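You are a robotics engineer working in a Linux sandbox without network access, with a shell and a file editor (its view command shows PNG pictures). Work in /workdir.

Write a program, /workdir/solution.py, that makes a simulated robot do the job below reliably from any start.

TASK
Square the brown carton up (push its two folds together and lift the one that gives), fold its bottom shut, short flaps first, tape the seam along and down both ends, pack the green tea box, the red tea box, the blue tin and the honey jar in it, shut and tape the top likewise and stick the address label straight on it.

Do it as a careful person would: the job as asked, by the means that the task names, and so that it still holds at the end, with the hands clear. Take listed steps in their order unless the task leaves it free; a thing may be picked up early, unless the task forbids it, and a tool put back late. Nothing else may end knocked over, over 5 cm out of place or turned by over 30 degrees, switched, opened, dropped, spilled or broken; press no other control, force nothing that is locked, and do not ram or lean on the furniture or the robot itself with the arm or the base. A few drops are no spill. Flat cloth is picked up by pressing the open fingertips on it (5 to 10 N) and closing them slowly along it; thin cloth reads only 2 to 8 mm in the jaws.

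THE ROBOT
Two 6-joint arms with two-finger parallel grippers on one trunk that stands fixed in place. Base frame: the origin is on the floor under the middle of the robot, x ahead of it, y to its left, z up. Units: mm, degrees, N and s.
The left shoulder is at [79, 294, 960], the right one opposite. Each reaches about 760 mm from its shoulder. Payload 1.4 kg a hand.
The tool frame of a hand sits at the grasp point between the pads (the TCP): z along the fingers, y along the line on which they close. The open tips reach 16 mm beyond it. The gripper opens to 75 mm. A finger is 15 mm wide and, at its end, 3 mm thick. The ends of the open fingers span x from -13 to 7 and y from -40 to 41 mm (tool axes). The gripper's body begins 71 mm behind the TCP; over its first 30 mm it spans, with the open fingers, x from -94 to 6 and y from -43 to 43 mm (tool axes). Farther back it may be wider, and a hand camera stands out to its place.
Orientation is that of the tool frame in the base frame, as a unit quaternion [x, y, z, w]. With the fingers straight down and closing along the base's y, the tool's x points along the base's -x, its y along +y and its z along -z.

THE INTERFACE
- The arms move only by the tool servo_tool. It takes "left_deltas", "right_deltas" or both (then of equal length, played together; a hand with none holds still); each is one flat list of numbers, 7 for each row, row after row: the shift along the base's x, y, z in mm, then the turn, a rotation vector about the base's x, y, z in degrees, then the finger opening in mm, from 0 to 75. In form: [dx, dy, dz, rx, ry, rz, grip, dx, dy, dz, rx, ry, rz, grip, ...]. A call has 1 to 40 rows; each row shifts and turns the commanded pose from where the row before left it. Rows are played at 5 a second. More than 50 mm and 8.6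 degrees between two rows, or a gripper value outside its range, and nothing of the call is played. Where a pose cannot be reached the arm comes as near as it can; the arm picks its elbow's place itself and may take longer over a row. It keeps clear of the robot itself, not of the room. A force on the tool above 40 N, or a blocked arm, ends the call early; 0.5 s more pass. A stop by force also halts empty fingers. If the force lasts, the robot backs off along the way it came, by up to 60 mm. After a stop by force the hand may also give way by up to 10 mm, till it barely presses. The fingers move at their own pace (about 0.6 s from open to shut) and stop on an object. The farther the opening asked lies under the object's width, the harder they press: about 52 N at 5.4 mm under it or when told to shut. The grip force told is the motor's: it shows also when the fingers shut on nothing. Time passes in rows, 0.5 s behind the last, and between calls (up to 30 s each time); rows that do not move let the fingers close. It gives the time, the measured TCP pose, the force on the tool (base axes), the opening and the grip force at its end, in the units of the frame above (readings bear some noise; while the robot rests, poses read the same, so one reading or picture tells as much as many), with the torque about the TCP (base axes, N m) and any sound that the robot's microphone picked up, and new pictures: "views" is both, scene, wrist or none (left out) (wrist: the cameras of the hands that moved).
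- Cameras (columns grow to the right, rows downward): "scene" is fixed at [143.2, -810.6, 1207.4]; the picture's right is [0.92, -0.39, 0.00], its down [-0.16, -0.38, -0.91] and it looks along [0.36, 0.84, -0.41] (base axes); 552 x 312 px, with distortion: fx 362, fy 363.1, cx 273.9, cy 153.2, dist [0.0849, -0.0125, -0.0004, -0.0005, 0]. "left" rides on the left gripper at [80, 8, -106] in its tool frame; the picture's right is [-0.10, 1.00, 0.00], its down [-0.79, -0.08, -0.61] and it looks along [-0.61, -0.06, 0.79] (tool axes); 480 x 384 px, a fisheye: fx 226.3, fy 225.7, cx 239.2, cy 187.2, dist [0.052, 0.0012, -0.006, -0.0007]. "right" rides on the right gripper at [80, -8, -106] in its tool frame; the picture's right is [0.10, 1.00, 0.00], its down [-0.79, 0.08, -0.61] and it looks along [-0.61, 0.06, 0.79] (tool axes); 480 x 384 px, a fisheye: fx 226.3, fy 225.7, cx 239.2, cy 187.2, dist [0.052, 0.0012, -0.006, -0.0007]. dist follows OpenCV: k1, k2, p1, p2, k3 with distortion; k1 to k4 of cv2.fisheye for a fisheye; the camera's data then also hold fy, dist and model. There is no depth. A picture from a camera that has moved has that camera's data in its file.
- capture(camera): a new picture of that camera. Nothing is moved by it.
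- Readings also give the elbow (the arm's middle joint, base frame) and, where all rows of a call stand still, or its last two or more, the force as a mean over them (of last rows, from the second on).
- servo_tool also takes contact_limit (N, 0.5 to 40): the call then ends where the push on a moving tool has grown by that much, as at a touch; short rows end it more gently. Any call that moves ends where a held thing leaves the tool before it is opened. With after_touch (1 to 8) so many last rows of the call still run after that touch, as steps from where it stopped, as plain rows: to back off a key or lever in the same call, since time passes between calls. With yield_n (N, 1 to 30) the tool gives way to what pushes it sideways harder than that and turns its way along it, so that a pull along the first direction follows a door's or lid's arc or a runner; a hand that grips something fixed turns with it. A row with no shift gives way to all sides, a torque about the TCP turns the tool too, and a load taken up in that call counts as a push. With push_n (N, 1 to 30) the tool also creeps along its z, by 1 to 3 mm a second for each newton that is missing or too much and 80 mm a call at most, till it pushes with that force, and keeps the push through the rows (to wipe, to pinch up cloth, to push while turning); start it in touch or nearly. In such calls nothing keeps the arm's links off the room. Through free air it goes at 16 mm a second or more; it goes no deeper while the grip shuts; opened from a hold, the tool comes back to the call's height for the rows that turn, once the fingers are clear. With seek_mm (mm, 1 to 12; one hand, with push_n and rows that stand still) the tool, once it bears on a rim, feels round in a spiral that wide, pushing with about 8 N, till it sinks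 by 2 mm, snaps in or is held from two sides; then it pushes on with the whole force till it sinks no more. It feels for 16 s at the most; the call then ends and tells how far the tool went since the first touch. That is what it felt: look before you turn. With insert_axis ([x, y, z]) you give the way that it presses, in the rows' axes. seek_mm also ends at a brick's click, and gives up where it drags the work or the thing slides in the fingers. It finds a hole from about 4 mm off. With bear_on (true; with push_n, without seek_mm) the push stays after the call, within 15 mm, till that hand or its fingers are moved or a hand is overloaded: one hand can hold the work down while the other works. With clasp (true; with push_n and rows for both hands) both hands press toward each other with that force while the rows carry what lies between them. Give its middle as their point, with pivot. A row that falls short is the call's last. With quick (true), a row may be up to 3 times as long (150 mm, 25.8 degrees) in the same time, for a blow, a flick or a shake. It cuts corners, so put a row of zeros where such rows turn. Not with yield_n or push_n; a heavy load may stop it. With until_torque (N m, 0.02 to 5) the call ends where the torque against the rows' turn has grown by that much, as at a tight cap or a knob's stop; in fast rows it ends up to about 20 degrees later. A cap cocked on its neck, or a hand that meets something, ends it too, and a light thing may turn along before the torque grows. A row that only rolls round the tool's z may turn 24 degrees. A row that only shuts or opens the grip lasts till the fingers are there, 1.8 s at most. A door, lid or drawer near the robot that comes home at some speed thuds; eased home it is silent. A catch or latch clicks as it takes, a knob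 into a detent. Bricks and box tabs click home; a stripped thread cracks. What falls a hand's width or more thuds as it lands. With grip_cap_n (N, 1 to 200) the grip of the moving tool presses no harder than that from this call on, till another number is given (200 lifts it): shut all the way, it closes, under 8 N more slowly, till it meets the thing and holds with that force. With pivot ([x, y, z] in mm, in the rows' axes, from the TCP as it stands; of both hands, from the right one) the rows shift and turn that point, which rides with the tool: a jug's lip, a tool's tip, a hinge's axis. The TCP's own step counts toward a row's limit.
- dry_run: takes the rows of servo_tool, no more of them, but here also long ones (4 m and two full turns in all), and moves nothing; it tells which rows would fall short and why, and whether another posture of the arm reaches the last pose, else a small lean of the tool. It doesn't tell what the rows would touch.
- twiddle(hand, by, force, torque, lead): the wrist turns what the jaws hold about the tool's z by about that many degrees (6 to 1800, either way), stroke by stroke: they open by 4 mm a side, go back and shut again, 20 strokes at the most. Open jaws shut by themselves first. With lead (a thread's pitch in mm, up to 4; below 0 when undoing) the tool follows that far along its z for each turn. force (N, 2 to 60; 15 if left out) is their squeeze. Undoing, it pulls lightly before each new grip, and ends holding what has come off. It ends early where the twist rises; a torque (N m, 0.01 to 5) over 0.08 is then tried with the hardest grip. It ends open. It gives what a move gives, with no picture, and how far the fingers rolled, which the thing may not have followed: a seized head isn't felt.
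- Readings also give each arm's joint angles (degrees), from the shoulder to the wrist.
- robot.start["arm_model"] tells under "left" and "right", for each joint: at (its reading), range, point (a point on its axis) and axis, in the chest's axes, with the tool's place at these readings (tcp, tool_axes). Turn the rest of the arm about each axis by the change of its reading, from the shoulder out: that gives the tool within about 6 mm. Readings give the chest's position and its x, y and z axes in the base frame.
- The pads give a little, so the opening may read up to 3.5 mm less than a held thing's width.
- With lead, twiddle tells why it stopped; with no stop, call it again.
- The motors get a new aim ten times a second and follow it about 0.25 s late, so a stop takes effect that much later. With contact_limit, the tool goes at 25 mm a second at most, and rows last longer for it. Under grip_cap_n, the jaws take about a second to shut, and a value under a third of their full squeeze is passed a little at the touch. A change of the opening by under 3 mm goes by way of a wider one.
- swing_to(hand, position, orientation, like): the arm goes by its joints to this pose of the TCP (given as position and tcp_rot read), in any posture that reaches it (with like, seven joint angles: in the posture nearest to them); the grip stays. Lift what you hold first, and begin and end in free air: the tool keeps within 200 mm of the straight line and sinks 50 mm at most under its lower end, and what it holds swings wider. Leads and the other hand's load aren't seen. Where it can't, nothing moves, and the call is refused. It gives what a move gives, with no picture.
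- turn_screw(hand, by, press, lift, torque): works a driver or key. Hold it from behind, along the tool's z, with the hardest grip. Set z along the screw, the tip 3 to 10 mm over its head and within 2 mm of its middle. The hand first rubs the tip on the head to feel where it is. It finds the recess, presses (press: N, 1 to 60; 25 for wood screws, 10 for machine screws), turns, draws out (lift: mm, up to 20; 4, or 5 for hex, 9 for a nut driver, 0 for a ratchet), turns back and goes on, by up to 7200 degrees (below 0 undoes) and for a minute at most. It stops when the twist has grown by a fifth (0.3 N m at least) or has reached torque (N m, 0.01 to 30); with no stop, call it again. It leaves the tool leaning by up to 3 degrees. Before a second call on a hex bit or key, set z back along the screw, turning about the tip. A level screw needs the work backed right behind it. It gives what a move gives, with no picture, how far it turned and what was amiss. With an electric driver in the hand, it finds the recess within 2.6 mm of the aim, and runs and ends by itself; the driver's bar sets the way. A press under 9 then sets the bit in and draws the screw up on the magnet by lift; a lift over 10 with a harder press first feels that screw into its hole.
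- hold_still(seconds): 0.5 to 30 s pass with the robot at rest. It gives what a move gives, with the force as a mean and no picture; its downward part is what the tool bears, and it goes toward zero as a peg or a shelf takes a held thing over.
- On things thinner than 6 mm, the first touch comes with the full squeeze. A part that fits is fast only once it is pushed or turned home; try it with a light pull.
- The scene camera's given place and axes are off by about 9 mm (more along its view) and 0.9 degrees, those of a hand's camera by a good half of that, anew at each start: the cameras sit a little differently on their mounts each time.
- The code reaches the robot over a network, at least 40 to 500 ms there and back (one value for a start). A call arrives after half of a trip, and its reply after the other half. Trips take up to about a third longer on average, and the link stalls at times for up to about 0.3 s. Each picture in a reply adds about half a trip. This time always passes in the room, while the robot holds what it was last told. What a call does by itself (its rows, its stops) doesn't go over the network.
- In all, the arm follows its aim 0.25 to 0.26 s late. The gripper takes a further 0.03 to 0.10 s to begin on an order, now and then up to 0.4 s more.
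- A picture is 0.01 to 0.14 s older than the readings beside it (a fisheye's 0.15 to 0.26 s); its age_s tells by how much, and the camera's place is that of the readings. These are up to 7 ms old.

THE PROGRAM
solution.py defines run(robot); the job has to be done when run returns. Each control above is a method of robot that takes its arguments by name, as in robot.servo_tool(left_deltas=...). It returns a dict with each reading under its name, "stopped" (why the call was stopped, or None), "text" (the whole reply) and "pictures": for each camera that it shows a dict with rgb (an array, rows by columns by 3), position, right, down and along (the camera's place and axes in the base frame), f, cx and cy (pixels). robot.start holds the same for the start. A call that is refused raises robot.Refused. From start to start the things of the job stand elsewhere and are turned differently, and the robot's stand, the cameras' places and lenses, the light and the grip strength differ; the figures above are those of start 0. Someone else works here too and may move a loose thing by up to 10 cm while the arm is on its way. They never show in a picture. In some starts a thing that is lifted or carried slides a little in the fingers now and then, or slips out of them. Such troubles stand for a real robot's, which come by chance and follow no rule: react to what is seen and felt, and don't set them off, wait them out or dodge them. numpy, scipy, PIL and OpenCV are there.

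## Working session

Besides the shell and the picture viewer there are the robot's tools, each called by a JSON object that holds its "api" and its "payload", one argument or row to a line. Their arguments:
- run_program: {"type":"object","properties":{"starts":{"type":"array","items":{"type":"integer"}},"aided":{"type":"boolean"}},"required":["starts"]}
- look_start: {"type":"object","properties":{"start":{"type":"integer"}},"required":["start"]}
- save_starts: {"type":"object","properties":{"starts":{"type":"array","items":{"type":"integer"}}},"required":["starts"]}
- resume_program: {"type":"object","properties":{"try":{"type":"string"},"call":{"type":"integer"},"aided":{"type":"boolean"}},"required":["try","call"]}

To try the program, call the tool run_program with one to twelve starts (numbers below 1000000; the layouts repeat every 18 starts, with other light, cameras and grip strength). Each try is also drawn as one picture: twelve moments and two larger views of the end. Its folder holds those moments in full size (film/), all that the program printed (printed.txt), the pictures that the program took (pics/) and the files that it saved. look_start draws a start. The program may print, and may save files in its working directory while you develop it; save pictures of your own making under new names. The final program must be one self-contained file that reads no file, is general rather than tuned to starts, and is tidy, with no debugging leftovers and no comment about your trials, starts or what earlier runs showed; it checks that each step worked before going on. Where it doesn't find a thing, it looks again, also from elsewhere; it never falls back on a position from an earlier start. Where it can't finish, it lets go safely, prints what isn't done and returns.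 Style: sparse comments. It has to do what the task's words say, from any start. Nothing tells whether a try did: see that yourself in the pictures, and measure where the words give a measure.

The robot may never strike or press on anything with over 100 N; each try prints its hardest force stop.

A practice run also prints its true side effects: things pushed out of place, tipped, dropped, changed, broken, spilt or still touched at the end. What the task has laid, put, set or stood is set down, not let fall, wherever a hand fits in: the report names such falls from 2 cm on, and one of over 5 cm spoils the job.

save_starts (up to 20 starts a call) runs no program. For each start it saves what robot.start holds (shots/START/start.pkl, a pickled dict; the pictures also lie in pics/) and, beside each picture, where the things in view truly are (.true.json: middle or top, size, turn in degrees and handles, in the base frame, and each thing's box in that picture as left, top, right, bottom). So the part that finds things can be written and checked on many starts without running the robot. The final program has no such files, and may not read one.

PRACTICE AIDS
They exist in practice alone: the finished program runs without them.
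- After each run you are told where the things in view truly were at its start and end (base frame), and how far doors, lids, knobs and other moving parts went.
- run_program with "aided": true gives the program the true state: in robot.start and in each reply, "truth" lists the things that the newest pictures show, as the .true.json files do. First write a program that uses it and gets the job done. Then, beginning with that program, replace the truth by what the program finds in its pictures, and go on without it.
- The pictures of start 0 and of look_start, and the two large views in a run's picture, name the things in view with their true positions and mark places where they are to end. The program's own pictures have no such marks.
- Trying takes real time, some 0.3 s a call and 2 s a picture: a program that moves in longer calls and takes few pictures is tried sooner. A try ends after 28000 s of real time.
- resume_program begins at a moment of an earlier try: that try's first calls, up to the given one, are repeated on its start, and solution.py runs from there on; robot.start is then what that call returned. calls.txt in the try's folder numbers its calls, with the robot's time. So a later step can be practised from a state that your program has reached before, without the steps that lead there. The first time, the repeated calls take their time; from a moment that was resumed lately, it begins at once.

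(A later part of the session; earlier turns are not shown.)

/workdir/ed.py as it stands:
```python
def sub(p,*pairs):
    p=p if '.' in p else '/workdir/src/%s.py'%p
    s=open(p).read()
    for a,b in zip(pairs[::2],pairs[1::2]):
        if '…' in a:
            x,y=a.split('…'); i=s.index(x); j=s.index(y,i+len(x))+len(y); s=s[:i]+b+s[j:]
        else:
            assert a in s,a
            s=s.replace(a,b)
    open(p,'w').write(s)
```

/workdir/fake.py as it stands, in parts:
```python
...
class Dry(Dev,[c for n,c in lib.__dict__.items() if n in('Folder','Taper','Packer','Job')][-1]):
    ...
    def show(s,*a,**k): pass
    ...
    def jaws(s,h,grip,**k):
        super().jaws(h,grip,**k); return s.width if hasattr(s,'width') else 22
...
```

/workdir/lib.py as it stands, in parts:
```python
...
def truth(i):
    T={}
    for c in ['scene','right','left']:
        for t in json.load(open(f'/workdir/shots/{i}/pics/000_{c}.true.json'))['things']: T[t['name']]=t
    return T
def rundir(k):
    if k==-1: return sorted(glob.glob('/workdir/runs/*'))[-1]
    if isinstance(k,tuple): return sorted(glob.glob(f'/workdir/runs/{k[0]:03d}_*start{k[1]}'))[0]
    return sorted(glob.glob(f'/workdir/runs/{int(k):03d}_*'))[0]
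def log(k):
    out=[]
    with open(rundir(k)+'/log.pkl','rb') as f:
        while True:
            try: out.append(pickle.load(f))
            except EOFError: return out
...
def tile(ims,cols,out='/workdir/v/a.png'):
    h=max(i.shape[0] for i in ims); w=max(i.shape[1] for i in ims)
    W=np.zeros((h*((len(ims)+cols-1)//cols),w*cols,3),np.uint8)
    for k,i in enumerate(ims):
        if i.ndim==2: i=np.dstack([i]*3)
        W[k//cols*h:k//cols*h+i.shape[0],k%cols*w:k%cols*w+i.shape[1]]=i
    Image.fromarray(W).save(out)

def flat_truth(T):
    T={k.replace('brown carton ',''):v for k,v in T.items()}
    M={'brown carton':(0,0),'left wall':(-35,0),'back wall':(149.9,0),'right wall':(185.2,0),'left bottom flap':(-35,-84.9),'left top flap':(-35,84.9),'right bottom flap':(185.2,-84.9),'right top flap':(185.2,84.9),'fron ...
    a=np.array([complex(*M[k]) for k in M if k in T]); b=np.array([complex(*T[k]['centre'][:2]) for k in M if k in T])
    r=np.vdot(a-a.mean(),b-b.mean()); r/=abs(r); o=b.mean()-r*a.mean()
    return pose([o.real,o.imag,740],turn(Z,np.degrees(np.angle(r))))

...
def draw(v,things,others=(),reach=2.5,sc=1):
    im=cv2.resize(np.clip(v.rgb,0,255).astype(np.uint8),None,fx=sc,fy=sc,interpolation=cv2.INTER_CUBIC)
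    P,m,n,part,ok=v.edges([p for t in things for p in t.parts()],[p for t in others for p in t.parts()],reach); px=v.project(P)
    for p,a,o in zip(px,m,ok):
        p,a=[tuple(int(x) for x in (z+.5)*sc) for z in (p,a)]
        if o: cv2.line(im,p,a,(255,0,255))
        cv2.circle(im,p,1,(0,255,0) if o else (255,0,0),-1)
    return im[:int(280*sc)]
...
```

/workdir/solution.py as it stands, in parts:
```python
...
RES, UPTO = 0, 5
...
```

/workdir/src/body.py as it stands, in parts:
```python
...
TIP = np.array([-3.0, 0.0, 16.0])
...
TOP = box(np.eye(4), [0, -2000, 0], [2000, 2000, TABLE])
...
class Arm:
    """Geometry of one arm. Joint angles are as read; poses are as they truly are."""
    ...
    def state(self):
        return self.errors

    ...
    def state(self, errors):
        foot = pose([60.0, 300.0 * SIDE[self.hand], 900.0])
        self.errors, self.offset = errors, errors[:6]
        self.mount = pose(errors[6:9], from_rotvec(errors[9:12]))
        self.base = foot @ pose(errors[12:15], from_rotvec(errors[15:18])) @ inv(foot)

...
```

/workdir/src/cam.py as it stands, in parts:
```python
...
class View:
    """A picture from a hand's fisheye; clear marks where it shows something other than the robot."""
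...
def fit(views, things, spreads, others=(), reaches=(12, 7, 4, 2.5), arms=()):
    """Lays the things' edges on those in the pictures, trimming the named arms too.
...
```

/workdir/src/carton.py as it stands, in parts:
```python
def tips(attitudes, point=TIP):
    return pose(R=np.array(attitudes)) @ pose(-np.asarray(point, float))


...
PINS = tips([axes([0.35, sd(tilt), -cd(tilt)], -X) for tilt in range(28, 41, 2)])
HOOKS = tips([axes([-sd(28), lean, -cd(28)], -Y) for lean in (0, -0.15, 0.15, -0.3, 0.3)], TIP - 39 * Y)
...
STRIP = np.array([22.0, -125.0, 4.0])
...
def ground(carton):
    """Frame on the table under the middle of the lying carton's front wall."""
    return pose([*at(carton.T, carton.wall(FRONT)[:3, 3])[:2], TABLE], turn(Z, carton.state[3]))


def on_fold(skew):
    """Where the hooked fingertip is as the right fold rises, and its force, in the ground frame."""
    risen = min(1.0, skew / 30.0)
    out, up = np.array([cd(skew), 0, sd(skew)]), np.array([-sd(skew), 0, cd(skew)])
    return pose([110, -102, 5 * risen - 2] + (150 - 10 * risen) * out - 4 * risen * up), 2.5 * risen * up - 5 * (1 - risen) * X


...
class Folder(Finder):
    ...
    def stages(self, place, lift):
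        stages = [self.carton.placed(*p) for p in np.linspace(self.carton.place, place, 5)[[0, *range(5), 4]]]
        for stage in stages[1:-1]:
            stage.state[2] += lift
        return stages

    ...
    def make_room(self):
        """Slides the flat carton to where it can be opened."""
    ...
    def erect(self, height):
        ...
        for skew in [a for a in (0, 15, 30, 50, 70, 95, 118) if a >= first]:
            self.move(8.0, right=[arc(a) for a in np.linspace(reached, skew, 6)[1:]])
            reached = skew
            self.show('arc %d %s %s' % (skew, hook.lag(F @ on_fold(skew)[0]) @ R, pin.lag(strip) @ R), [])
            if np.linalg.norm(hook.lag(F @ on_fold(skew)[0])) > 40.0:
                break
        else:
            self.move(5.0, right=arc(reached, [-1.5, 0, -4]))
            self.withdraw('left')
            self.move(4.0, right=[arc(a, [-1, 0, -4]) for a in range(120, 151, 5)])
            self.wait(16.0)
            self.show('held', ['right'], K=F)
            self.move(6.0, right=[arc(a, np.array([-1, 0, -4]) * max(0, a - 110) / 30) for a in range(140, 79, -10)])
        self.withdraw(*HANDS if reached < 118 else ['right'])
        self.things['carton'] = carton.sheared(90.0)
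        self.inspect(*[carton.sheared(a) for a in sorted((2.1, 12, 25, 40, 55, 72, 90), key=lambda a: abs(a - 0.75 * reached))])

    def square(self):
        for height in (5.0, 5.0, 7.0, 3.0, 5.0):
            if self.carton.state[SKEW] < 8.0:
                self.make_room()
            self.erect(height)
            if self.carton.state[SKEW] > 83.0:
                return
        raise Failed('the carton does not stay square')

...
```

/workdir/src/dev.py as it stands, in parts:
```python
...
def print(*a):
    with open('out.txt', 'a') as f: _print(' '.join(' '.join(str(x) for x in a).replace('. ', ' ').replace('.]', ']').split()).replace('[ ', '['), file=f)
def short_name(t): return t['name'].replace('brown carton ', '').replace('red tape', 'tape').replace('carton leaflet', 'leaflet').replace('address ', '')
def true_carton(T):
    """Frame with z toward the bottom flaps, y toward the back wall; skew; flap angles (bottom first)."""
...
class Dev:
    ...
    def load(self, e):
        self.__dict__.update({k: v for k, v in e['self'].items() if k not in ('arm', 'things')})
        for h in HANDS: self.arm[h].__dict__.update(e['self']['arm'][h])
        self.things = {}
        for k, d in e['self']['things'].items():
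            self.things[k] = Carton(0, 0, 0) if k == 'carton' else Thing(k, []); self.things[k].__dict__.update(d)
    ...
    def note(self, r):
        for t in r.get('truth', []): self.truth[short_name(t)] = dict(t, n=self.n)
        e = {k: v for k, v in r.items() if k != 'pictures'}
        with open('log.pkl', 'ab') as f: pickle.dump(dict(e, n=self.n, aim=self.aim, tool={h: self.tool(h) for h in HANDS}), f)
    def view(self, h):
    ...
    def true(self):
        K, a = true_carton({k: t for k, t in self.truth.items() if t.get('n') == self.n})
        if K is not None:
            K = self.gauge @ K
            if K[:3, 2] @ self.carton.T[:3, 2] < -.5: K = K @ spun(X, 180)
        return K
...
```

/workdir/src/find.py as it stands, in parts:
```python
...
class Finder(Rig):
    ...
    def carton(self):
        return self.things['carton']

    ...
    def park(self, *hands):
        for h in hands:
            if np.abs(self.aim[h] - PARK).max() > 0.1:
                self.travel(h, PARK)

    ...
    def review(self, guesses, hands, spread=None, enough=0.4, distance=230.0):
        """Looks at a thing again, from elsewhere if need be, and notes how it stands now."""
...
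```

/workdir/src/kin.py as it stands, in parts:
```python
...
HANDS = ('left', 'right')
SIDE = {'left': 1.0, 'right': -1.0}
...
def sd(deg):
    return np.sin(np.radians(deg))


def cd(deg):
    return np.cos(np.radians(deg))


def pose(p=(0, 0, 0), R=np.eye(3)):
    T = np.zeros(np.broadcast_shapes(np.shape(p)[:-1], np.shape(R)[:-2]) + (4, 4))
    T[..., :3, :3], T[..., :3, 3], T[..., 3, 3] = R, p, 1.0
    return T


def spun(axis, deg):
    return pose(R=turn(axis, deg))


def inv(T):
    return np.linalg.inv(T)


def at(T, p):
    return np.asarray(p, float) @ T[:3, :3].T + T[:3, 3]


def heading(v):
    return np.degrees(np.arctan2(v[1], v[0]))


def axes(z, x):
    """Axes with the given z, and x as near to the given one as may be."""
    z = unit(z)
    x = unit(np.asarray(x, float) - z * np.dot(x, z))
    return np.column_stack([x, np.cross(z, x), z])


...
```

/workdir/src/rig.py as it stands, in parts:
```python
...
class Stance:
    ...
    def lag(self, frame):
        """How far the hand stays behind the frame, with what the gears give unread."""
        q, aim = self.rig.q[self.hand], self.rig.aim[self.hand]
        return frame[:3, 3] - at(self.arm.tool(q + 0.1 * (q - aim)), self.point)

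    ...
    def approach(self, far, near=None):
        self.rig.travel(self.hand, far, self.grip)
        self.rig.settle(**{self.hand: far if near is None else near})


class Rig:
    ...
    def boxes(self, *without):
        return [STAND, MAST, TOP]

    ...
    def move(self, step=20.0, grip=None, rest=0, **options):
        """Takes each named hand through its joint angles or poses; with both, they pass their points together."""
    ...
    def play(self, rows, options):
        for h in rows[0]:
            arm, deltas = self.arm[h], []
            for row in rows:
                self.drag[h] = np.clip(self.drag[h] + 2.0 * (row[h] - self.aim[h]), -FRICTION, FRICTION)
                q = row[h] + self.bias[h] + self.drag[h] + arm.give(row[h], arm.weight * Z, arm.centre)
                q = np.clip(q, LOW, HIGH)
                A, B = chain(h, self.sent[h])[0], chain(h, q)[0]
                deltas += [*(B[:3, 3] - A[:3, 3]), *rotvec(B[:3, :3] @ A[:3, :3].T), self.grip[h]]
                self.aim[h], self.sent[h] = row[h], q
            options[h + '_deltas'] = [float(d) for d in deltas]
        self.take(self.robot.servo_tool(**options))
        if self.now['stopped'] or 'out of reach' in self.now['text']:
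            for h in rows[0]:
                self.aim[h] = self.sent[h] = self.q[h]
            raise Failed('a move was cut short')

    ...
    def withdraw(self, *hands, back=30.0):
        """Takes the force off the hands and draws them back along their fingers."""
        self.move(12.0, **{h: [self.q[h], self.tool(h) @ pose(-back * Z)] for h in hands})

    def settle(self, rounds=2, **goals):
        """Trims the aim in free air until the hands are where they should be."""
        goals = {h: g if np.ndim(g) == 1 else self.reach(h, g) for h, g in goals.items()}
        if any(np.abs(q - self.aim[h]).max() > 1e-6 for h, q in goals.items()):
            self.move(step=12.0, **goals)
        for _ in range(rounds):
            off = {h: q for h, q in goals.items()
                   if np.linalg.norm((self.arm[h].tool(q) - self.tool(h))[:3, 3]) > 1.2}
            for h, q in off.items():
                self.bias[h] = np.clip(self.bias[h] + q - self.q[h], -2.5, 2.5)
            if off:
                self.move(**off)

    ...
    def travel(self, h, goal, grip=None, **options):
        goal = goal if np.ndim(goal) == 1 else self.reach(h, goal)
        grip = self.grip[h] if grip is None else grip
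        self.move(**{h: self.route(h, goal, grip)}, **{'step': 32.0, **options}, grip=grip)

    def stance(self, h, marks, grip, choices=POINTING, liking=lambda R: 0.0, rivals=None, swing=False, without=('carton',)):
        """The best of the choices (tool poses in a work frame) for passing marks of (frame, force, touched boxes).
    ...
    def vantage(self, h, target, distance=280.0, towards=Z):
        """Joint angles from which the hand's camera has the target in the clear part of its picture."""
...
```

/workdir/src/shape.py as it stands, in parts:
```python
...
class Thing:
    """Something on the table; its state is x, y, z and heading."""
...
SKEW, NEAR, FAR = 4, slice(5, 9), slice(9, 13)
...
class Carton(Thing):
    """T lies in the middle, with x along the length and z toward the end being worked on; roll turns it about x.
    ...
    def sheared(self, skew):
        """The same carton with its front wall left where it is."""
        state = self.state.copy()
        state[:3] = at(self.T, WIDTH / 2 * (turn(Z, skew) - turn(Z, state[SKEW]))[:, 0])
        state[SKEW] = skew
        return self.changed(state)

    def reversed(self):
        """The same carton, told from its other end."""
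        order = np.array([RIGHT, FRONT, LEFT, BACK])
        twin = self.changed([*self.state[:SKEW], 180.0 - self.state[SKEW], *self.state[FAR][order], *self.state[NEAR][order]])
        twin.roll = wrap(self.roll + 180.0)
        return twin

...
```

```bash
cd /workdir && cat > exp/h1.py <<'E'
class G(Dev, Job): pass

@guarded
def run(robot):
    g = G(robot, RES)
    def sync():
        K = g.true(); g.carton.state[[0, 1, 3]] = [*K[:2, 3], heading(K[:, 0])]
    for tilt in (38, 26):
        for height in (3, 5, 7, 9, 11):
            sync(); F = ground(g.carton); strip = F @ pose(STRIP)
            pin = g.stance('left', [(strip @ pose(-8 * Y), -8 * Z, [])], 0, tips([axes([0.35, sd(tilt), -cd(tilt)], -X)]), without=('carton', 'table'))
            P = lambda v, z, f=0: pin(strip @ pose([0, v, z]), -f * Z)
            here = lambda: -pin.lag(strip) @ F[:3, :3]
            edge = lambda: at(inv(strip) @ g.true(), [22 - 75, 0, 125])[1]
            pin.approach(P(-11, 20), P(-11, 8))
            g.move(5., left=P(-11, 0, 8)); z8 = here()[2]
            g.move(5., left=P(-11, 8)); g.move(5., left=P(-11, 0, 2)); z2 = here()[2]
            g.settle(left=P(-10, z2 + height)); a = here()
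            g.move(3., left=P(2, z2 + height)); b = here(); eb = edge()
            g.move(3., left=P(5, z2)); c = here(); ec = edge()
            g.move(5., left=P(5, z2 + 3, 8)); d = here(); ed = edge()
            print(tilt, height, 'z %.1f %.1f' % (z2, z8), *[np.array([p[1] - e, p[2] - z2, e]) for p, e in ((b, eb), (c, ec), (d, ed))], g.truth['left bottom flap']['now'], g.truth['left wall']['now'])
            g.move(5., left=P(5, z2 + 3)); g.withdraw('left')
        sync(); g.make_room(); g.show('room')
E
./mk 51 5 exp/h1.py
```

```text
06:26:00
```

{"api": "resume_program", "payload": {
  "try": "051_start1",
  "call": 30,
  "aided": true
}}

```text
start 1: the program ran to its end; ended at 407 s after 160 calls; force stops 0; side effects: none; picture: runs/052_start1/film.png
truly, at the start (base frame, mm): brown carton middle [440.0, -215.0, 742.0], turned -95.0 degrees; green tea box middle [342.0, 27.0, 760.0], turned -152.0 degrees; brown carton inside top [395.0, -211.0, 818.0], turned -95.0 degrees; red tea box middle [365.0, 185.0, 760.0], turned -87.0 degrees; blue tin middle [459.0, 51.0, 760.0], turned 12.0 degrees; honey jar middle [484.0, 183.0, 760.0], turned 153.0 degrees; address label middle [583.0, 72.0, 815.0], turned -76.0 degrees; brown carton left bottom flap middle [358.0, -173.0, 748.0], turned to 0.0 degrees (shut 90.0, open 0.0); brown carton front bottom flap middle [351.0, -208.0, 742.0], turned to 0.0 degrees (shut 90.0, open 0.0); brown carton left wall middle [443.0, -180.0, 748.0], turned to 2.0 degrees (shut 90.0, open 0.0); brown carton back bottom flap middle [339.0, -357.0, 751.0], turned to 0.0 degrees (shut 90.0, open 0.0); brown carton left top flap middle [527.0, -187.0, 748.0], turned to 0.0 degrees (shut 90.0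, open 0.0); brown carton back wall middle [428.0, -364.0, 751.0], turned to 178.0 degrees (shut 90.0, open 0.0); brown carton right bottom flap middle [340.0, -393.0, 744.0], turned to -0.0 degrees (shut 90.0, open 0.0); brown carton right wall middle [425.0, -400.0, 744.0], turned to 2.0 degrees (shut 90.0, open 0.0); brown carton back top flap middle [516.0, -372.0, 751.0], turned to 0.0 degrees (shut 90.0, open 0.0)
truly, at the end (base frame, mm): brown carton middle [481.0, -241.0, 742.0], turned -99.0 degrees; green tea box middle [342.0, 27.0, 760.0], turned -152.0 degrees; brown carton inside top [437.0, -234.0, 818.0], turned -99.0 degrees; red tea box middle [365.0, 185.0, 760.0], turned -87.0 degrees; blue tin middle [459.0, 51.0, 760.0], turned 12.0 degrees; honey jar middle [484.0, 183.0, 760.0], turned 153.0 degrees; address label middle [583.0, 72.0, 815.0], turned -76.0 degrees; brown carton left bottom flap middle [403.0, -193.0, 748.0], turned to 0.2 degrees (shut 90.0, open 0.0); brown carton left wall middle [487.0, -207.0, 748.0], turned to 2.0 degrees (shut 90.0, open 0.0); brown carton front bottom flap middle [393.0, -227.0, 742.0], turned to 0.1 degrees (shut 90.0, open 0.0); brown carton left top flap middle [570.0, -220.0, 748.0], turned to 0.0 degrees (shut 90.0, open 0.0); brown carton back wall middle [457.0, -389.0, 751.0], turned to 178.0 degrees (shut 90.0, open 0.0); brown carton right wall middle [451.0, -424.0, 744.0], turned to 2.0 degrees (shut 90.0, open 0.0); brown carton back bottom flap middle [369.0, -375.0, 751.0], turned to 0.0 degrees (shut 90.0, open 0.0); brown carton front top flap middle [569.0, -256.0, 742.0], turned to -0.0 degrees (shut 90.0, open 0.0); brown carton right bottom flap middle [367.0, -410.0, 744.0],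 turned to -0.0 degrees (shut 90.0, open 0.0)
truly, parts that move: brown carton left bottom flap turns from 90 (shut) to 0 (open) degrees: 0 at the start, -0.5 to 0.5 on the way, 0.2 at the end; brown carton front bottom flap turns from 90 (shut) to 0 (open) degrees: 0 at the start, -0.1 to 0.1 on the way, 0.1 at the end; brown carton left wall turns from 90 (shut) to 0 (open) degrees: 2 at the start, 2 to 2 on the way, 2 at the end; brown carton back bottom flap turns from 90 (shut) to 0 (open) degrees: 0 at the start, 0 to 0 on the way, 0 at the end; brown carton left top flap turns from 90 (shut) to 0 (open) degrees: 0 at the start, 0 to 0 on the way, 0 at the end; brown carton back wall turns from 90 (shut) to 0 (open) degrees: 178 at the start, 178 to 178 on the way, 178 at the end; brown carton right bottom flap turns from 90 (shut) to 0 (open) degrees: -0 at the start, -0 to -0 on the way, -0 at the end; brown carton right wall turns from 90 (shut) to 0 (open) degrees: 2 at the start, 2 to 2 on the way, 2 at the end
```

```bash
cd /workdir && ./last 80
```

```text
runs/052_start1 06:31:55
why run l 2.1 0:aimed=0.2
38 3 z 3.0 4.4 [-0.7 3.8 1.3] [0.1 3.2 3.4] [1.3 6.1 3.4] -0.1 2.0
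38 5 z 2.4 5.2 [-1 3.2 0.2] [0.4 3.9 1.5] [1.5 5.7 1.7] -0.5 2.0
38 7 z 3.3 5.1 [-1.3 6.5 1 ] [0.1 2.1 2.8] [1.5 5 2.8] -0.1 2.0
38 9 z 3.0 5.4 [-1.2 9.3 1.1] [0.2 9.8 5.2] [2 12.2 5.2] 0.5 2.0
38 11 z 2.3 5.6 [-0.6 10 0.1] [1.6 12.1 4 ] [2.7 13.8 4.5] 0.5 2.0
#103 t246 room l[-63 31 141] r[125 108 142] dC[0 -0 -0][-0 0 -0] lw2
26 3 z 2.4 5.5 [-4.8 2.6 0.8] [-2.9 2.7 2.5] [-1.4 4.6 2.7] 0.4 2.0
26 5 z 3.4 5.9 [-1.9 6.2 0.9] [-1.1 2.6 3.8] [0.2 5.4 3.8] 0.4 2.0
26 7 z 2.4 5.0 [-0.3 3.5 0.5] [0.1 2.7 4.5] [1.1 6.1 4.5] 0.3 2.0
26 9 z 3.6 5.6 [-2.1 1.8 0.7] [-1 2.1 3.2] [1.2 3.8 3.5] 0.3 2.0
26 11 z 3.5 5.3 [-1.7 8 0.6] [0.1 3.2 3.4] [0.9 5.8 3.5] 0.4 2.0
#190 t407 room l[-143 104 39] r[74 168 24] dC[-1 -1 -0][-0 0 -0] lw2
```

```bash
cd /workdir && cat > t.py <<'E'
from lib import *
np.set_printoptions(precision=2)
for k in [(49,s) for s in (0,1,2,3,4,5)]+[(51,1)]:
    L=log(k)
    for h in HANDS:
        A=np.array([r['aim'][h] for r in L]); Q=np.array([np.delete(r[h+'_joint angles'],2) for r in L])
        d=np.diff(A,axis=0); e=(A-Q)[1:]; o=[]
        for j in range(6):
            m=np.abs(d[:,j])>3; M=np.column_stack([np.sign(d[m,j]),np.ones(m.sum())]); x=np.linalg.lstsq(M,e[m,j],rcond=None)[0]; o.append([*x,np.std(M@x-e[m,j])])
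        o=np.array(o); print(k,h[0],o[:,0],o[:,1],o[:,2])
print(L[5]['left_joint angles'],L[5]['left_position'],L[5]['left_tcp_rot'])
E
python3 t.py; sed -n 3,4p runs/051_start1/calls.txt | cut -c1-300
```

```text
(49, 0) l [-0.03  0.14  0.09  0.12  0.15 -0.01] [-0.08  0.13 -0.17  0.08 -0.09  0.11] [0.15 0.3  0.51 0.46 0.16 0.21]
(49, 0) r [-0.04  0.13  0.01  0.09  0.08 -0.03] [-0.01  0.15 -0.19  0.17 -0.05 -0.11] [0.1  0.15 0.35 0.37 0.16 0.2 ]
(49, 1) l [ 0.03  0.03  0.03  0.16  0.08 -0.02] [-0.08 -0.02 -0.04 -0.02 -0.08 -0.12] [0.12 0.18 0.24 0.26 0.15 0.14]
(49, 1) r [0.01 0.03 0.11 0.09 0.03 0.04] [-0.03 -0.02  0.16 -0.21  0.   -0.07] [0.11 0.13 0.23 0.16 0.13 0.17]
(49, 2) l [0.01 0.04 0.13 0.08 0.05 0.  ] [ 0.02 -0.04 -0.01 -0.03 -0.03  0.14] [0.13 0.2  0.22 0.26 0.18 0.13]
(49, 2) r [-0.04 -0.05 -0.14 -0.05  0.06 -0.01] [ 0.02  0.04 -0.12 -0.    0.06 -0.01] [0.1  0.16 0.17 0.18 0.12 0.15]
(49, 3) l [-0.05  0.08 -0.08 -0.01  0.12  0.01] [-0.06  0.08 -0.32  0.2   0.    0.05] [0.15 0.16 0.32 0.44 0.2  0.12]
(49, 3) r [ 0.03  0.11  0.04  0.08  0.06 -0.07] [-0.02  0.05 -0.07  0.08 -0.02 -0.05] [0.16 0.24 0.33 0.43 0.09 0.25]
(49, 4) l [-0.01 -0.05  0.01  0.16  0.09  0.06] [-0.03  0.01 -0.08 -0.06 -0.09 -0.04] [0.15 0.16 0.26 0.22 0.17 0.16]
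(49, 4) r [-0.03  0.09  0.02  0.04 -0.02 -0.03] [-0.01  0.18 -0.26  0.17 -0.05  0.05] [0.09 0.12 0.22 0.35 0.13 0.2 ]
(49, 5) l [-0.1   0.09  0.12  0.35  0.08 -0.05] [-0.15  0.02 -0.3   0.41 -0.12 -0.04] [0.15 0.28 0.45 0.66 0.17 0.18]
(49, 5) r [-0.06 -0.06 -0.2  -0.06  0.01 -0.14] [-0.04  0.08 -0.21  0.09 -0.12 -0.09] [0.15 0.2  0.31 0.23 0.15 0.21]
(51, 1) l [ 0.04 -0.12 -0.18  0.55  0.33  0.03] [-0.01 -0.02  0.01  0.39 -0.22 -0.02] [0.07 0.22 0.35 1.01 0.75 0.14]
(51, 1) r [0.39 0.34 0.13 0.84 0.07 0.33] [ 0.39  0.34  0.19 -0.7  -0.    0.26] [1.88 1.08 1.11 3.04 0.16 1.93]
[-11.2, 9.3, 0.0, 106.2, 72.2, 78.4, 64.1] [328.7, 279.5, 945.0] [-0.612, 0.782, -0.061, -0.105]
3 10.1 s servo_tool
4 12.6 s servo_tool
```

```bash
cd /workdir && cat > t.py <<'E'
from ed import sub
sub('rig','''                self.bias[h] = np.clip(self.bias[h] + q - self.q[h], -2.5, 2.5)
''','''                self.bias[h] = np.clip(self.bias[h] + q - self.q[h], -2.5, 2.5)
                self.aim[h] = self.q[h]
''','self.drag[h] + 2.0 *','self.drag[h] + 3.0 *')
sub('dev','aim=self.aim, tool','aim=self.aim, sent=self.sent, tool')
sub('carton','    def erect(self, height):…        outside =','''    def pin(self):
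        """Sets the left fingertip on the strip by which the lower layer's flap outreaches the upper one's."""
        strip = ground(self.carton) @ pose(STRIP)
        marks = [(strip @ pose(-8 * Y), -8 * Z, self.carton.sheared(a).boxes() + [TOP]) for a in (30, 45, 60, 90)]
        stance = self.stance('left', marks, 0, PINS, lambda R: -R[:, 1, 2], without=('carton', 'table'))
        aims = lambda y, z, force=0.0: stance(strip @ pose([0, y, z]), -force * Z)
        felt = lambda: -stance.lag(strip) @ strip[:3, 1:3]
        stance.approach(aims(-11, 25), aims(-11, 8))
        self.move(6.0, left=[aims(-11, 0), aims(-11, 0, 8)])
        edge, floor, height = 0.0, felt()[1] - 2.3, 5.0
        for _ in range(4):
            self.move(8.0, left=[self.q['left'], aims(edge - 10, floor + height + 4)])
            self.settle(left=aims(edge - 9, floor + height))
            self.move(3.0, left=[aims(edge + 2, floor + height), aims(edge + 5, floor)])
            self.move(6.0, left=aims(edge + 5, floor + 3, 8))
            y, z = felt() - [0, floor + 2.3]
            self.show('pin %.1f %.1f %.1f' % (floor, y, z), [])
            if 2.0 < z < 6.5:
                break
            edge, height = (y + 2, height + 1.5) if z < 4.0 else (y - 2, height - 2.0)
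        return stance

    def erect(self):
        """Holds the lower layer at its left, pushes the right fold toward it, lifts that and leans the walls over."""
        carton = self.carton
        F, first = ground(carton), carton.state[SKEW] * (carton.state[SKEW] > 8.0)
        R, strip = F[:3, :3], F @ pose(STRIP)
        hook = self.stance('right', [(F @ pose(8 * X) @ on_fold(a)[0], -2 * R[:, 0], []) for a in (0, 30, 60, 90, 135)], 75, HOOKS,
                           lambda R: np.abs(R[:, 1, 2]), without=('carton', 'table'))
        arc = lambda a, force=None: hook(F @ on_fold(a)[0], R @ (on_fold(a)[1] if force is None else force))
        self.park('right')
        pin = self.pin()
        outside =''',
"> 40.0:","> (40.0 if skew else 16.0):",
"""            self.withdraw('left')
            self.move(4.0""","""            self.withdraw('left')
            self.things['carton'] = carton.sheared(reached)
            self.park('left')
            self.move(4.0""",
"for height in (5.0, 5.0, 7.0, 3.0, 5.0):","for _ in range(5):","self.erect(height)","self.erect()")
E
python3 t.py; ./mk 51 5
```

```text
06:32:38
```

{"api": "resume_program", "payload": {
  "try": "051_start1",
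  "call": 30,
  "aided": true
}}

```text
start 1: the program ran to its end; ended at 285 s after 58 calls; force stops 0; side effects: parcel left is still touched; parcel left bottom is still touched; parcel front bottom is still touched; picture: runs/053_start1/film.png
truly, at the start (base frame, mm): brown carton middle [440.0, -215.0, 742.0], turned -95.0 degrees; green tea box middle [342.0, 27.0, 760.0], turned -152.0 degrees; brown carton inside top [395.0, -211.0, 818.0], turned -95.0 degrees; red tea box middle [365.0, 185.0, 760.0], turned -87.0 degrees; blue tin middle [459.0, 51.0, 760.0], turned 12.0 degrees; honey jar middle [484.0, 183.0, 760.0], turned 153.0 degrees; address label middle [583.0, 72.0, 815.0], turned -76.0 degrees; brown carton left bottom flap middle [358.0, -173.0, 748.0], turned to 0.0 degrees (shut 90.0, open 0.0); brown carton front bottom flap middle [351.0, -208.0, 742.0], turned to 0.0 degrees (shut 90.0, open 0.0); brown carton left wall middle [443.0, -180.0, 748.0], turned to 2.0 degrees (shut 90.0, open 0.0); brown carton back bottom flap middle [339.0, -357.0, 751.0], turned to 0.0 degrees (shut 90.0, open 0.0); brown carton left top flap middle [527.0, -187.0, 748.0], turned to 0.0 degrees (shut 90.0, open 0.0); brown carton back wall middle [428.0, -364.0, 751.0], turned to 178.0 degrees (shut 90.0, open 0.0); brown carton right bottom flap middle [340.0, -393.0, 744.0], turned to -0.0 degrees (shut 90.0, open 0.0); brown carton right wall middle [425.0, -400.0, 744.0], turned to 2.0 degrees (shut 90.0, open 0.0); brown carton back top flap middle [516.0, -372.0, 751.0], turned to 0.0 degrees (shut 90.0, open 0.0)
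truly, at the end (base frame, mm): brown carton middle [382.0, -189.0, 866.0], turned -17.0 degrees; green tea box middle [342.0, 27.0, 760.0], turned -152.0 degrees; red tea box middle [365.0, 185.0, 760.0], turned -87.0 degrees; blue tin middle [459.0, 51.0, 760.0], turned 12.0 degrees; honey jar middle [484.0, 183.0, 760.0], turned 153.0 degrees; address label middle [583.0, 72.0, 815.0], turned -76.0 degrees; brown carton left bottom flap middle [348.0, -127.0, 950.0], turned to -13.1 degrees (shut 90.0, open 0.0); brown carton left wall middle [350.0, -136.0, 866.0], turned to 30.3 degrees (shut 90.0, open 0.0); brown carton front bottom flap middle [385.0, -178.0, 953.0], turned to 17.5 degrees (shut 90.0, open 0.0); brown carton back bottom flap middle [529.0, -150.0, 955.0], turned to -0.7 degrees (shut 90.0, open 0.0); brown carton left top flap middle [350.0, -136.0, 781.0], turned to -0.0 degrees (shut 90.0, open 0.0); brown carton right bottom flap middle [561.0, -203.0, 951.0], turned to 1.2 degrees (shut 90.0, open 0.0); brown carton front top flap middle [382.0, -189.0, 778.0], turned to -0.7 degrees (shut 90.0, open 0.0); brown carton back wall middle [529.0, -150.0, 866.0], turned to 149.7 degrees (shut 90.0, open 0.0); brown carton right wall middle [561.0, -203.0, 866.0], turned to 30.3 degrees (shut 90.0, open 0.0); brown carton back top flap middle [529.0, -148.0, 778.0], turned to -3.3 degrees (shut 90.0, open 0.0)
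truly, parts that move: brown carton left bottom flap turns from 90 (shut) to 0 (open) degrees: 0 at the start, -13.1 to 3 on the way, -13.1 at the end; brown carton front bottom flap turns from 90 (shut) to 0 (open) degrees: 0 at the start, -1.4 to 17.5 on the way, 17.5 at the end; brown carton left wall turns from 90 (shut) to 0 (open) degrees: 2 at the start, 2 to 135 on the way, 30.3 at the end; brown carton back bottom flap turns from 90 (shut) to 0 (open) degrees: 0 at the start, -0.8 to 0 on the way, -0.7 at the end; brown carton left top flap turns from 90 (shut) to 0 (open) degrees: 0 at the start, 0 to 0 on the way, -0 at the end; brown carton back wall turns from 90 (shut) to 0 (open) degrees: 178 at the start, 45 to 178 on the way, 149.7 at the end; brown carton right bottom flap turns from 90 (shut) to 0 (open) degrees: -0 at the start, -0 to 5.4 on the way, 1.2 at the end; brown carton right wall turns from 90 (shut) to 0 (open) degrees: 2 at the start, 2 to 135 on the way, 30.3 at the end
```

```bash
cd /workdir && ./last 80
```

```text
runs/053_start1 06:35:59
#42 t136 pin 2.1 4.0 3.8 dC[1 0 -3][-0 -1 -0] lw2
#46 t144 arc 0 [5.6 2.3 -2.5] [-1.2 -5.4 -8.7] dC[-1 0 -4][0 -1 -0] lw2
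#47 t146 arc 15 [0.6 1.9 0.6] [-1.2 -5.4 -8.7] dC[-3 17 -4][-1 -1 0] lw15
#48 t147 arc 30 [-3.5 2.2 -0.2] [-1.2 -5.4 -8.7] dC[-10 34 -4][-1 -1 -0] lw29 rb2
#49 t150 arc 50 [-2.9 1.3 -1 ] [-1.2 -5.4 -8.7] dC[-25 53 -4][-0 -0 -0] lw48 rb4
#50 t153 arc 70 [-0 2.2 -1 ] [-0.9 -5.3 -8.5] dC[-47 67 -4][-0 -1 -0] lw67 rb5
#51 t155 arc 95 [3.5 1.8 -0.8] [-0.9 -5.3 -8.5] dC[-81 72 -5][-0 -1 0] lw93 rb5
#52 t158 arc 118 [2.6 0.3 -0.1] [-0.9 -5.3 -8.5] dC[-109 65 -5][-0 -1 0] lw116 rb5
#58 t198 held r[-34 -101 111] dC[-30 -13 -7][-0 -2 0] lw135 rb3
#62 t216 == s2 dC[-0 -2 0][-0 -0 -0] lw93
#72 t259 == s3 dC[-9 43 -0][0 0 24] lw65
#88 t285 ends [0.3 8 ] l[-112 5 45] r[-17 -61 69] dC[28 68 -0][-0 0 42] fb18 lb-13 lw30
EXC Failed('a short flap does not fold') run:1689 shut:1270 fold_ends:1220
```

```bash
cd /workdir && cat >> lib.py <<'E'
def trace(k,a,b=999):
    G=np.eye(4)
    for p in glob.glob(rundir(k)+'/state*')+glob.glob(rundir(k)+'/view*')[:1]:
        e=pickle.load(open(p,'rb')); G=e.get('self',e)['gauge']; break
    for r in log(k):
        if a<=r['n']<=b:
            T={short_name(t):t for t in r['truth']}; K,s=true_carton(T)
            if K is None: continue
            K=G@K; f=lambda v:str(np.round(v).astype(int).tolist()).replace(',','')
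            print(r['n'],'%.0f'%r['time_s'],*[h[0]+f(at(inv(K)@r['tool'][h],TIP)) for h in HANDS],'C'+f(K[:3,3]),f(Rot.from_matrix(K[:3,:3]).as_euler('ZYX',degrees=True)),'sk%.0f'%s,
              ' '.join('%s%.0f'%(''.join(w[0] for w in n.split()[:2]),t['now']) for n,t in sorted(T.items()) if 'flap' in n and abs(t['now'])>2 and abs(t['now']-90)>.6))
def views(k,*ns):
    out=[]; arms={}
    for p in sorted(glob.glob(rundir(k)+'/view*')):
        if not ns or int(p[-8:-5]) in ns:
            d=pickle.load(open(p,'rb')); v=View.__new__(View); v.__dict__.update(d); v.n=int(p[-8:-5])
            v.arm=arms.setdefault(d['arm']['hand'],Arm(d['arm']['hand'])); v.arm.__dict__.update(d['arm'])
            v.raw=cv2.GaussianBlur(v.raw.astype(np.float32),(0,0),.6); v.clear=v.clear.astype(np.float32); v.things={}
            for n,t in d['things'].items():
                v.things[n]=Carton(0,0,0) if n=='carton' else Thing(n,[]); v.things[n].__dict__.update(t)
            out.append(v)
    return out
E
python3 -c "
from lib import *
trace(53,62,76)
V=views(53); print([v.n for v in V]); tile([draw(v,[v.things['carton']]) for v in V],2)"
```

```text
62 216 l[-111 135 18] r[97 169 15] C[456 -200 818] [-98 0 90] sk93 
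63 230 l[-137 2 24] r[97 169 15] C[456 -200 818] [-98 0 90] sk93 
64 230 l[-126 0 25] r[97 169 15] C[456 -200 818] [-98 0 90] sk93 
65 234 l[-126 1 24] r[137 0 26] C[456 -200 818] [-98 0 90] sk93 
66 235 l[-126 1 24] r[126 1 26] C[456 -200 818] [-98 0 90] sk93 
67 236 l[-126 1 24] r[126 0 24] C[456 -200 818] [-98 0 90] sk93 
68 238 l[-112 3 27] r[116 -1 26] C[456 -198 819] [-98 0 90] sk90 
69 244 l[-112 14 26] r[72 -46 36] C[427 -163 879] [-38 8 8] sk45 
70 248 l[-142 18 26] r[121 -71 25] C[425 -153 866] [-35 0 0] sk65 
71 254 l[-143 18 25] r[-2 -105 170] C[425 -153 866] [-35 0 0] sk65 
72 259 l[-111 97 95] r[-2 -105 170] C[425 -153 866] [-35 0 0] sk65 
73 267 l[-132 13 108] r[-2 -105 170] C[425 -153 866] [-35 0 0] sk65 
74 268 l[-123 7 106] r[-2 -105 170] C[425 -153 866] [-35 0 0] sk65 
75 269 l[-120 7 107] r[-2 -105 170] C[425 -153 866] [-35 0 0] sk65 
76 270 l[-121 6 107] r[-2 -105 170] C[425 -153 866] [-35 0 0] sk65 
[61, 62, 71, 72]
```

View /workdir/v/a.png

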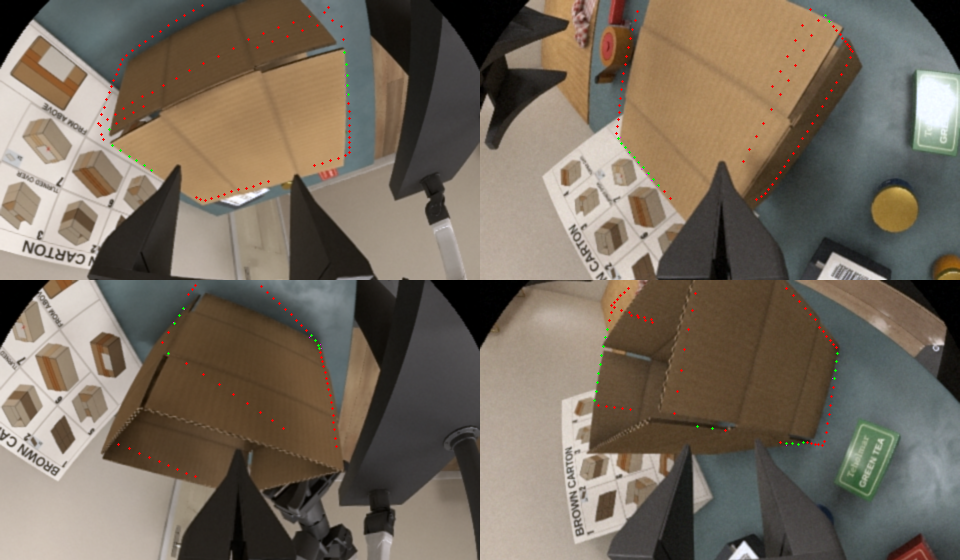

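```bash
cd /workdir && cat >> lib.py <<'E'
def true_model(v):
    T={k:t for k,t in v.truth.items() if t['n']>=v.n-1}; K,a=true_carton(T); K=v.gauge@K
    e=Rot.from_matrix(K[:3,:3]).as_euler('ZYX',degrees=True); c=Carton(0,0,0); c.roll=round(e[2]/90)*90.
    c.state=np.array([*K[:3,3],e[0],a]+[v.truth.get('%s %s flap'%(s,n),{}).get('now',0) for n in('bottom','top') for s in('right','back','left','front')])
    return c.reversed() if v.things['carton'].state[9]>45 else c
E
cat > t.py <<'E'
from lib import *
V=views(53); sp=[12.0, 12.0, 2.0, 5.0, 4.0] + [3] * 4 + [2.0] * 4; ims=[]
for vs in (V[:2],V[2:]):
    t=true_model(vs[1]); print(t.state)
    for c in (vs[1].things['carton'],t):
        t0=time.time(); s=fit(vs,[c],[sp],(),(14,9,6,4,2.5)); print(s,c.state,time.time()-t0)
    ims+=[draw(v,[c]) for v in vs]
    print([v.T[:3,3]-c.state[:3] for v in vs])
tile(ims,2)
E
python3 t.py
```

```text
[ 455.8 -199.7  818.4  -97.6   92.9    1.5   -0.8    0.2    0.     0.     0.    -0.     0.3]
[(0.8391608391608392, 120)] [ 455.8 -200.1  820.2  -97.4   92.3    2.7   -0.5   -0.    -0.1    0.8    1.    -0.    -0. ] 0.3031182289123535
[(0.8461538461538461, 121)] [ 455.7 -200.2  820.2  -97.4   92.3    3.    -0.5    0.2   -0.1    0.8    1.    -0.     0.3] 0.2814345359802246
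[array([ -86.3, -214.2,  241. ]), array([-79.5, 172.1, 236.3])]
[ 424.9 -153.3  866.2  -35.2   65.3    1.4   -0.8    0.2    0.    -0.     0.5   -0.     0.5]
[(0.456, 57)] [ 392.5 -183.4  866.5  -58.8   88.8    4.3   -0.5    2.2   -0.3    0.8    1.     0.     1. ] 0.1899552345275879
[(0.7919463087248322, 118)] [ 424.9 -152.9  867.8  -35.2   65.2    2.    -0.     1.6   -0.    -0.     0.5   -0.2    0. ] 0.1947944164276123
[array([-102.5, -213.1,  241.1]), array([-109.9,  208.9,  194.6])]
```

View /workdir/v/a.png

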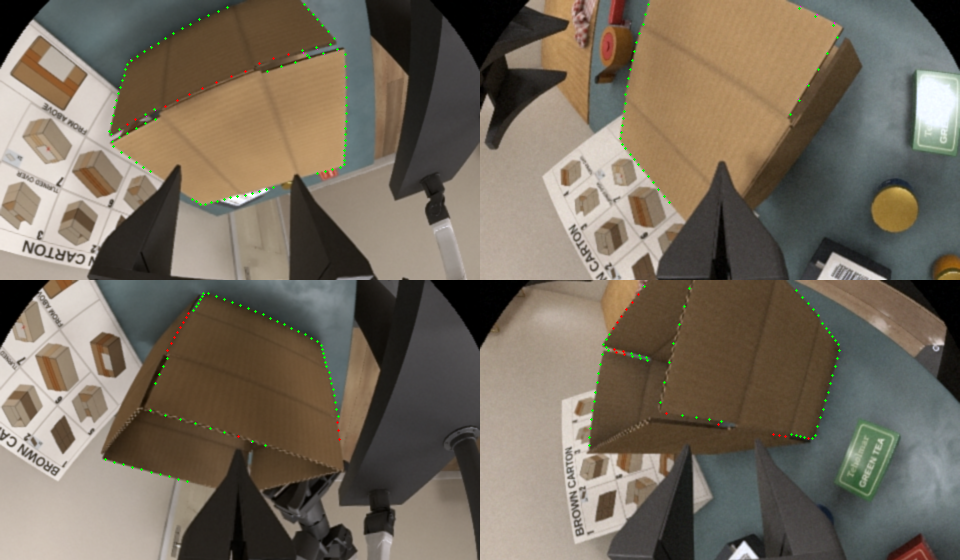

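```bash
cd /workdir && cat > t.py <<'E'
from ed import sub
sub('carton',"up = 25.0 * np.sign(stages[0].T[2, 2] + stages[-1].T[2, 2])","up = -12.0 * self.carton.closed if rolled else 25.0",
"8.0 if rolled else 5.0","4.5 if rolled else 4.0","40 * (h == driver)","70 * (h == driver)",
"return self.review(guesses or [self.carton], HANDS, spread, 0.45, 320.0)","return self.review(guesses or [self.carton], HANDS, spread, 0.55, 380.0)")
sub('shape',"""    @property
    def place(self):""","""    @property
    def closed(self):
        return self.state[FAR].min() > 80.0

    @property
    def place(self):""")
sub('find',"0.9 * SIDE[h]","0.6 * SIDE[h]","""        self.travel(h, self.vantage(h, target, distance, towards), views='wrist', rest=2)
""","""        self.travel(h, self.vantage(h, target, distance, towards))
        self.jaws(h, 75.0, views='wrist')
""")
sub('rig',"spun(X, -24.0)","spun(X, -21.0)")
E
python3 t.py; ./mk 53 5
```

```text
06:36:45
```

{"api": "resume_program", "payload": {
  "try": "053_start1",
  "call": 62,
  "aided": true
}}

```text
start 1: the program ran to its end; ended at 363 s after 54 calls; force stops 0; side effects: parcel right bottom is still touched; picture: runs/054_start1/film.png
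truly, at the start (base frame, mm): brown carton middle [440.0, -215.0, 742.0], turned -95.0 degrees; green tea box middle [342.0, 27.0, 760.0], turned -152.0 degrees; brown carton inside top [395.0, -211.0, 818.0], turned -95.0 degrees; red tea box middle [365.0, 185.0, 760.0], turned -87.0 degrees; blue tin middle [459.0, 51.0, 760.0], turned 12.0 degrees; honey jar middle [484.0, 183.0, 760.0], turned 153.0 degrees; address label middle [583.0, 72.0, 815.0], turned -76.0 degrees; brown carton left bottom flap middle [358.0, -173.0, 748.0], turned to 0.0 degrees (shut 90.0, open 0.0); brown carton front bottom flap middle [351.0, -208.0, 742.0], turned to 0.0 degrees (shut 90.0, open 0.0); brown carton left wall middle [443.0, -180.0, 748.0], turned to 2.0 degrees (shut 90.0, open 0.0); brown carton back bottom flap middle [339.0, -357.0, 751.0], turned to 0.0 degrees (shut 90.0, open 0.0); brown carton left top flap middle [527.0, -187.0, 748.0], turned to 0.0 degrees (shut 90.0, open 0.0); brown carton back wall middle [428.0, -364.0, 751.0], turned to 178.0 degrees (shut 90.0, open 0.0); brown carton right bottom flap middle [340.0, -393.0, 744.0], turned to -0.0 degrees (shut 90.0, open 0.0); brown carton right wall middle [425.0, -400.0, 744.0], turned to 2.0 degrees (shut 90.0, open 0.0); brown carton back top flap middle [516.0, -372.0, 751.0], turned to 0.0 degrees (shut 90.0, open 0.0)
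truly, at the end (base frame, mm): brown carton middle [345.0, -222.0, 866.0], turned -71.0 degrees; green tea box middle [342.0, 27.0, 760.0], turned -152.0 degrees; brown carton inside top [417.0, -197.0, 911.0], turned -71.0 degrees; red tea box middle [365.0, 185.0, 760.0], turned -87.0 degrees; blue tin middle [459.0, 51.0, 760.0], turned 12.0 degrees; address label middle [583.0, 72.0, 815.0], turned -76.0 degrees; brown carton back wall middle [490.0, -174.0, 866.0], turned to 90.5 degrees (shut 90.0, open 0.0); brown carton right bottom flap middle [442.0, -268.0, 920.0], turned to 79.2 degrees (shut 90.0, open 0.0); brown carton back bottom flap middle [491.0, -173.0, 955.0], turned to -1.3 degrees (shut 90.0, open 0.0); brown carton left bottom flap middle [393.0, -126.0, 927.0], turned to 68.8 degrees (shut 90.0, open 0.0); brown carton front bottom flap middle [348.0, -221.0, 955.0], turned to 4.9 degrees (shut 90.0, open 0.0); brown carton right wall middle [454.0, -304.0, 866.0], turned to 89.5 degrees (shut 90.0, open 0.0); brown carton left wall middle [381.0, -92.0, 866.0], turned to 89.5 degrees (shut 90.0, open 0.0); brown carton back top flap middle [490.0, -174.0, 778.0], turned to 1.5 degrees (shut 90.0, open 0.0); brown carton front top flap middle [345.0, -222.0, 778.0], turned to 0.8 degrees (shut 90.0, open 0.0); brown carton right top flap middle [454.0, -304.0, 782.0], turned to 0.0 degrees (shut 90.0, open 0.0)
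truly, parts that move: brown carton left bottom flap turns from 90 (shut) to 0 (open) degrees: 0 at the start, 0 to 111.9 on the way, 68.8 at the end; brown carton front bottom flap turns from 90 (shut) to 0 (open) degrees: 0 at the start, -1.4 to 16.5 on the way, 4.9 at the end; brown carton left wall turns from 90 (shut) to 0 (open) degrees: 2 at the start, 2 to 135 on the way, 89.5 at the end; brown carton back bottom flap turns from 90 (shut) to 0 (open) degrees: 0 at the start, -1.3 to 0 on the way, -1.3 at the end; brown carton left top flap turns from 90 (shut) to 0 (open) degrees: 0 at the start, 0 to 0 on the way, 0 at the end; brown carton back wall turns from 90 (shut) to 0 (open) degrees: 178 at the start, 45 to 178 on the way, 90.5 at the end; brown carton right bottom flap turns from 90 (shut) to 0 (open) degrees: -0 at the start, -0 to 95.6 on the way, 79.2 at the end; brown carton right wall turns from 90 (shut) to 0 (open) degrees: 2 at the start, 2 to 135 on the way, 89.5 at the end
```

```bash
cd /workdir && ./last 80
```

```text
runs/054_start1 06:41:01
#77 t264 == s3 dC[1 0 -3][0 0 -0] lw91
#93 t289 ends [3.4 1.9] l[-54 1 43] r[56 -0 46] dC[-3 -1 -3][-0 -0 -1] lb105 lw90 rb92
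#99 t310 deep r[-31 -7 -9] dC[-53 -1 -3][0 0 -3] lb112 lw88 rb45
#106 t331 deep r[23 24 27] dC[28 -3 -3][0 -0 -8] lb66 lw87 rb92
#113 t356 twist 14.9 [-7.1 5.2 -65.9] dC[28 7 6][-9 1 -12] bt7 fb16 lb71 lw92 rb96
EXC Failed('a long flap does not fold') run:1694 shut:1281 twist:1272
```

```bash
cd /workdir && python3 -c "
from lib import *
trace(54,68,75); trace(54,92,101)"; grep -n -i -A22 "def tuck" exp/*.py | cut -c1-220 | head -50
```

```text
68 239 l[-125 1 0] r[126 1 1] C[456 -200 818] [-98 0 90] sk93 
69 239 l[-125 1 0] r[127 1 -1] C[456 -200 818] [-98 0 90] sk93 
70 240 l[-125 1 0] r[125 -1 0] C[456 -200 818] [-98 0 90] sk93 
71 242 l[-113 0 2] r[116 -1 1] C[456 -198 819] [-98 0 90] sk91 
72 248 l[-116 -2 0] r[118 3 -1] C[400 -170 866] [-55 0 0] sk91 
73 251 l[-137 -3 0] r[137 3 -1] C[400 -170 866] [-55 0 0] sk91 
74 257 l[-138 -3 0] r[20 -113 214] C[400 -170 866] [-55 0 0] sk91 
75 258 l[-138 -3 0] r[19 -114 212] C[400 -170 866] [-55 0 0] sk91 
92 288 l[-54 1 43] r[57 -1 47] C[397 -168 866] [-56 0 0] sk90 lb105 rb91
93 289 l[-54 1 43] r[56 0 46] C[397 -168 866] [-56 0 0] sk90 lb105 rb92
94 292 l[-80 -1 110] r[84 -1 105] C[397 -167 866] [-56 0 0] sk90 lb56 rb48
95 297 l[-526 300 170] r[86 0 105] C[397 -167 866] [-56 0 0] sk90 lb56 rb48
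96 304 l[-528 300 169] r[-78 -3 102] C[397 -167 866] [-56 0 0] sk90 lb56 rb48
97 304 l[-528 300 169] r[-74 -3 97] C[397 -167 866] [-56 0 0] sk90 lb56 rb48
98 305 l[-528 300 169] r[-72 0 97] C[397 -167 866] [-56 0 0] sk90 lb56 rb48
99 310 l[-488 286 169] r[-31 -7 -9] C[369 -127 866] [-58 0 0] sk88 lb112 rb45
100 320 l[-489 286 169] r[-31 -7 -9] C[369 -127 866] [-58 0 0] sk88 lb112 rb45
101 323 l[-507 301 169] r[-34 6 94] C[380 -150 866] [-57 0 0] sk88 lb66 rb37
exp/lib1.py:54:def tuck(g, B, k, near, top=150):
exp/lib1.py-55-    K = upright(g); C = Carton(K, near); a0 = near[k]
exp/lib1.py-56-    def fr(a, off=0):
exp/lib1.py-57-        H = K @ C.hinge(k, a); n = -H[:3, 1]; d = unit(n*.6 - Z)
exp/lib1.py-58-        return pose(at(H, [0, 5 + off, 58])), d / (d @ n)
exp/lib1.py-59-    def boxes(a): return C.boxes([a if i == k else near[i] for i in range(4)])
exp/lib1.py-60-    A = np.linspace(a0, top, 5); S = {}
exp/lib1.py-61-    for h in HANDS:
exp/lib1.py-62-        S[h] = g.stance(h, TIP, [(fr(a)[0], 3.5*fr(a)[1], boxes(a)) for a in A], 0, B, lambda R: 1 + R[:, 2, 2], swing=True)
exp/lib1.py-63-    h = min(S, key=lambda h: S[h][0]); G = S[h][1]
exp/lib1.py-64-    print(h, [round(s[0], 2) for s in S.values()], G(0)[:3, 2], G(1)[:3, 2], G(1)[:3, 0])
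exp/lib1.py-65-    def P(a, F, off=0): T, n = fr(a, off); return g.reach(h, T @ G((a-a0)/(top-a0)), F*n, TIP)
exp/lib1.py-66-    park(g, B + C.boxes(), [other(h)])
exp/lib1.py-67-    g.travel(h, P(a0, 0, 15), B + C.boxes(), 0); g.settle(**{h: P(a0, 0, 8)})
exp/lib1.py-68-    way = [P(a, min(4.3, .5 + (a - a0)/12)) for a in np.linspace(a0, top, 10)]
exp/lib1.py-69-    g.move(8, **{h: way}); g.take(g.robot.hold_still(seconds=8)); g.show('deep', [h], K=K)
exp/lib1.py-70-    g.move(10, **{h: [P(a, max(0, 3*(a-110)/40), 3) for a in np.linspace(top, 90, 6)] + [P(85, 0, 25)]}); g.show('', [])
exp/lib1.py-71-def shift(g, B, K1, near):
exp/lib1.py-72-    K = upright(g)
exp/lib1.py-73-    carry(g, B, Carton(K, near), [K] + [pose([0,0,10]) @ blend(K, K1, t) for t in np.linspace(0, 1, 6)] + [K1], up=30, F=5)
exp/lib1.py-74-    if hasattr(g.robot, 'fake'): g.carton = lambda: K1
exp/lib1.py-75-def pinches(s):
exp/lib1.py-76-    return np.array([axes([-s*sd(f), 0, -cd(f)], c*np.cross(Y, [-s*sd(f), 0, -cd(f)])) for f in range(0, 115, 5) for c in (1, -1)])
```

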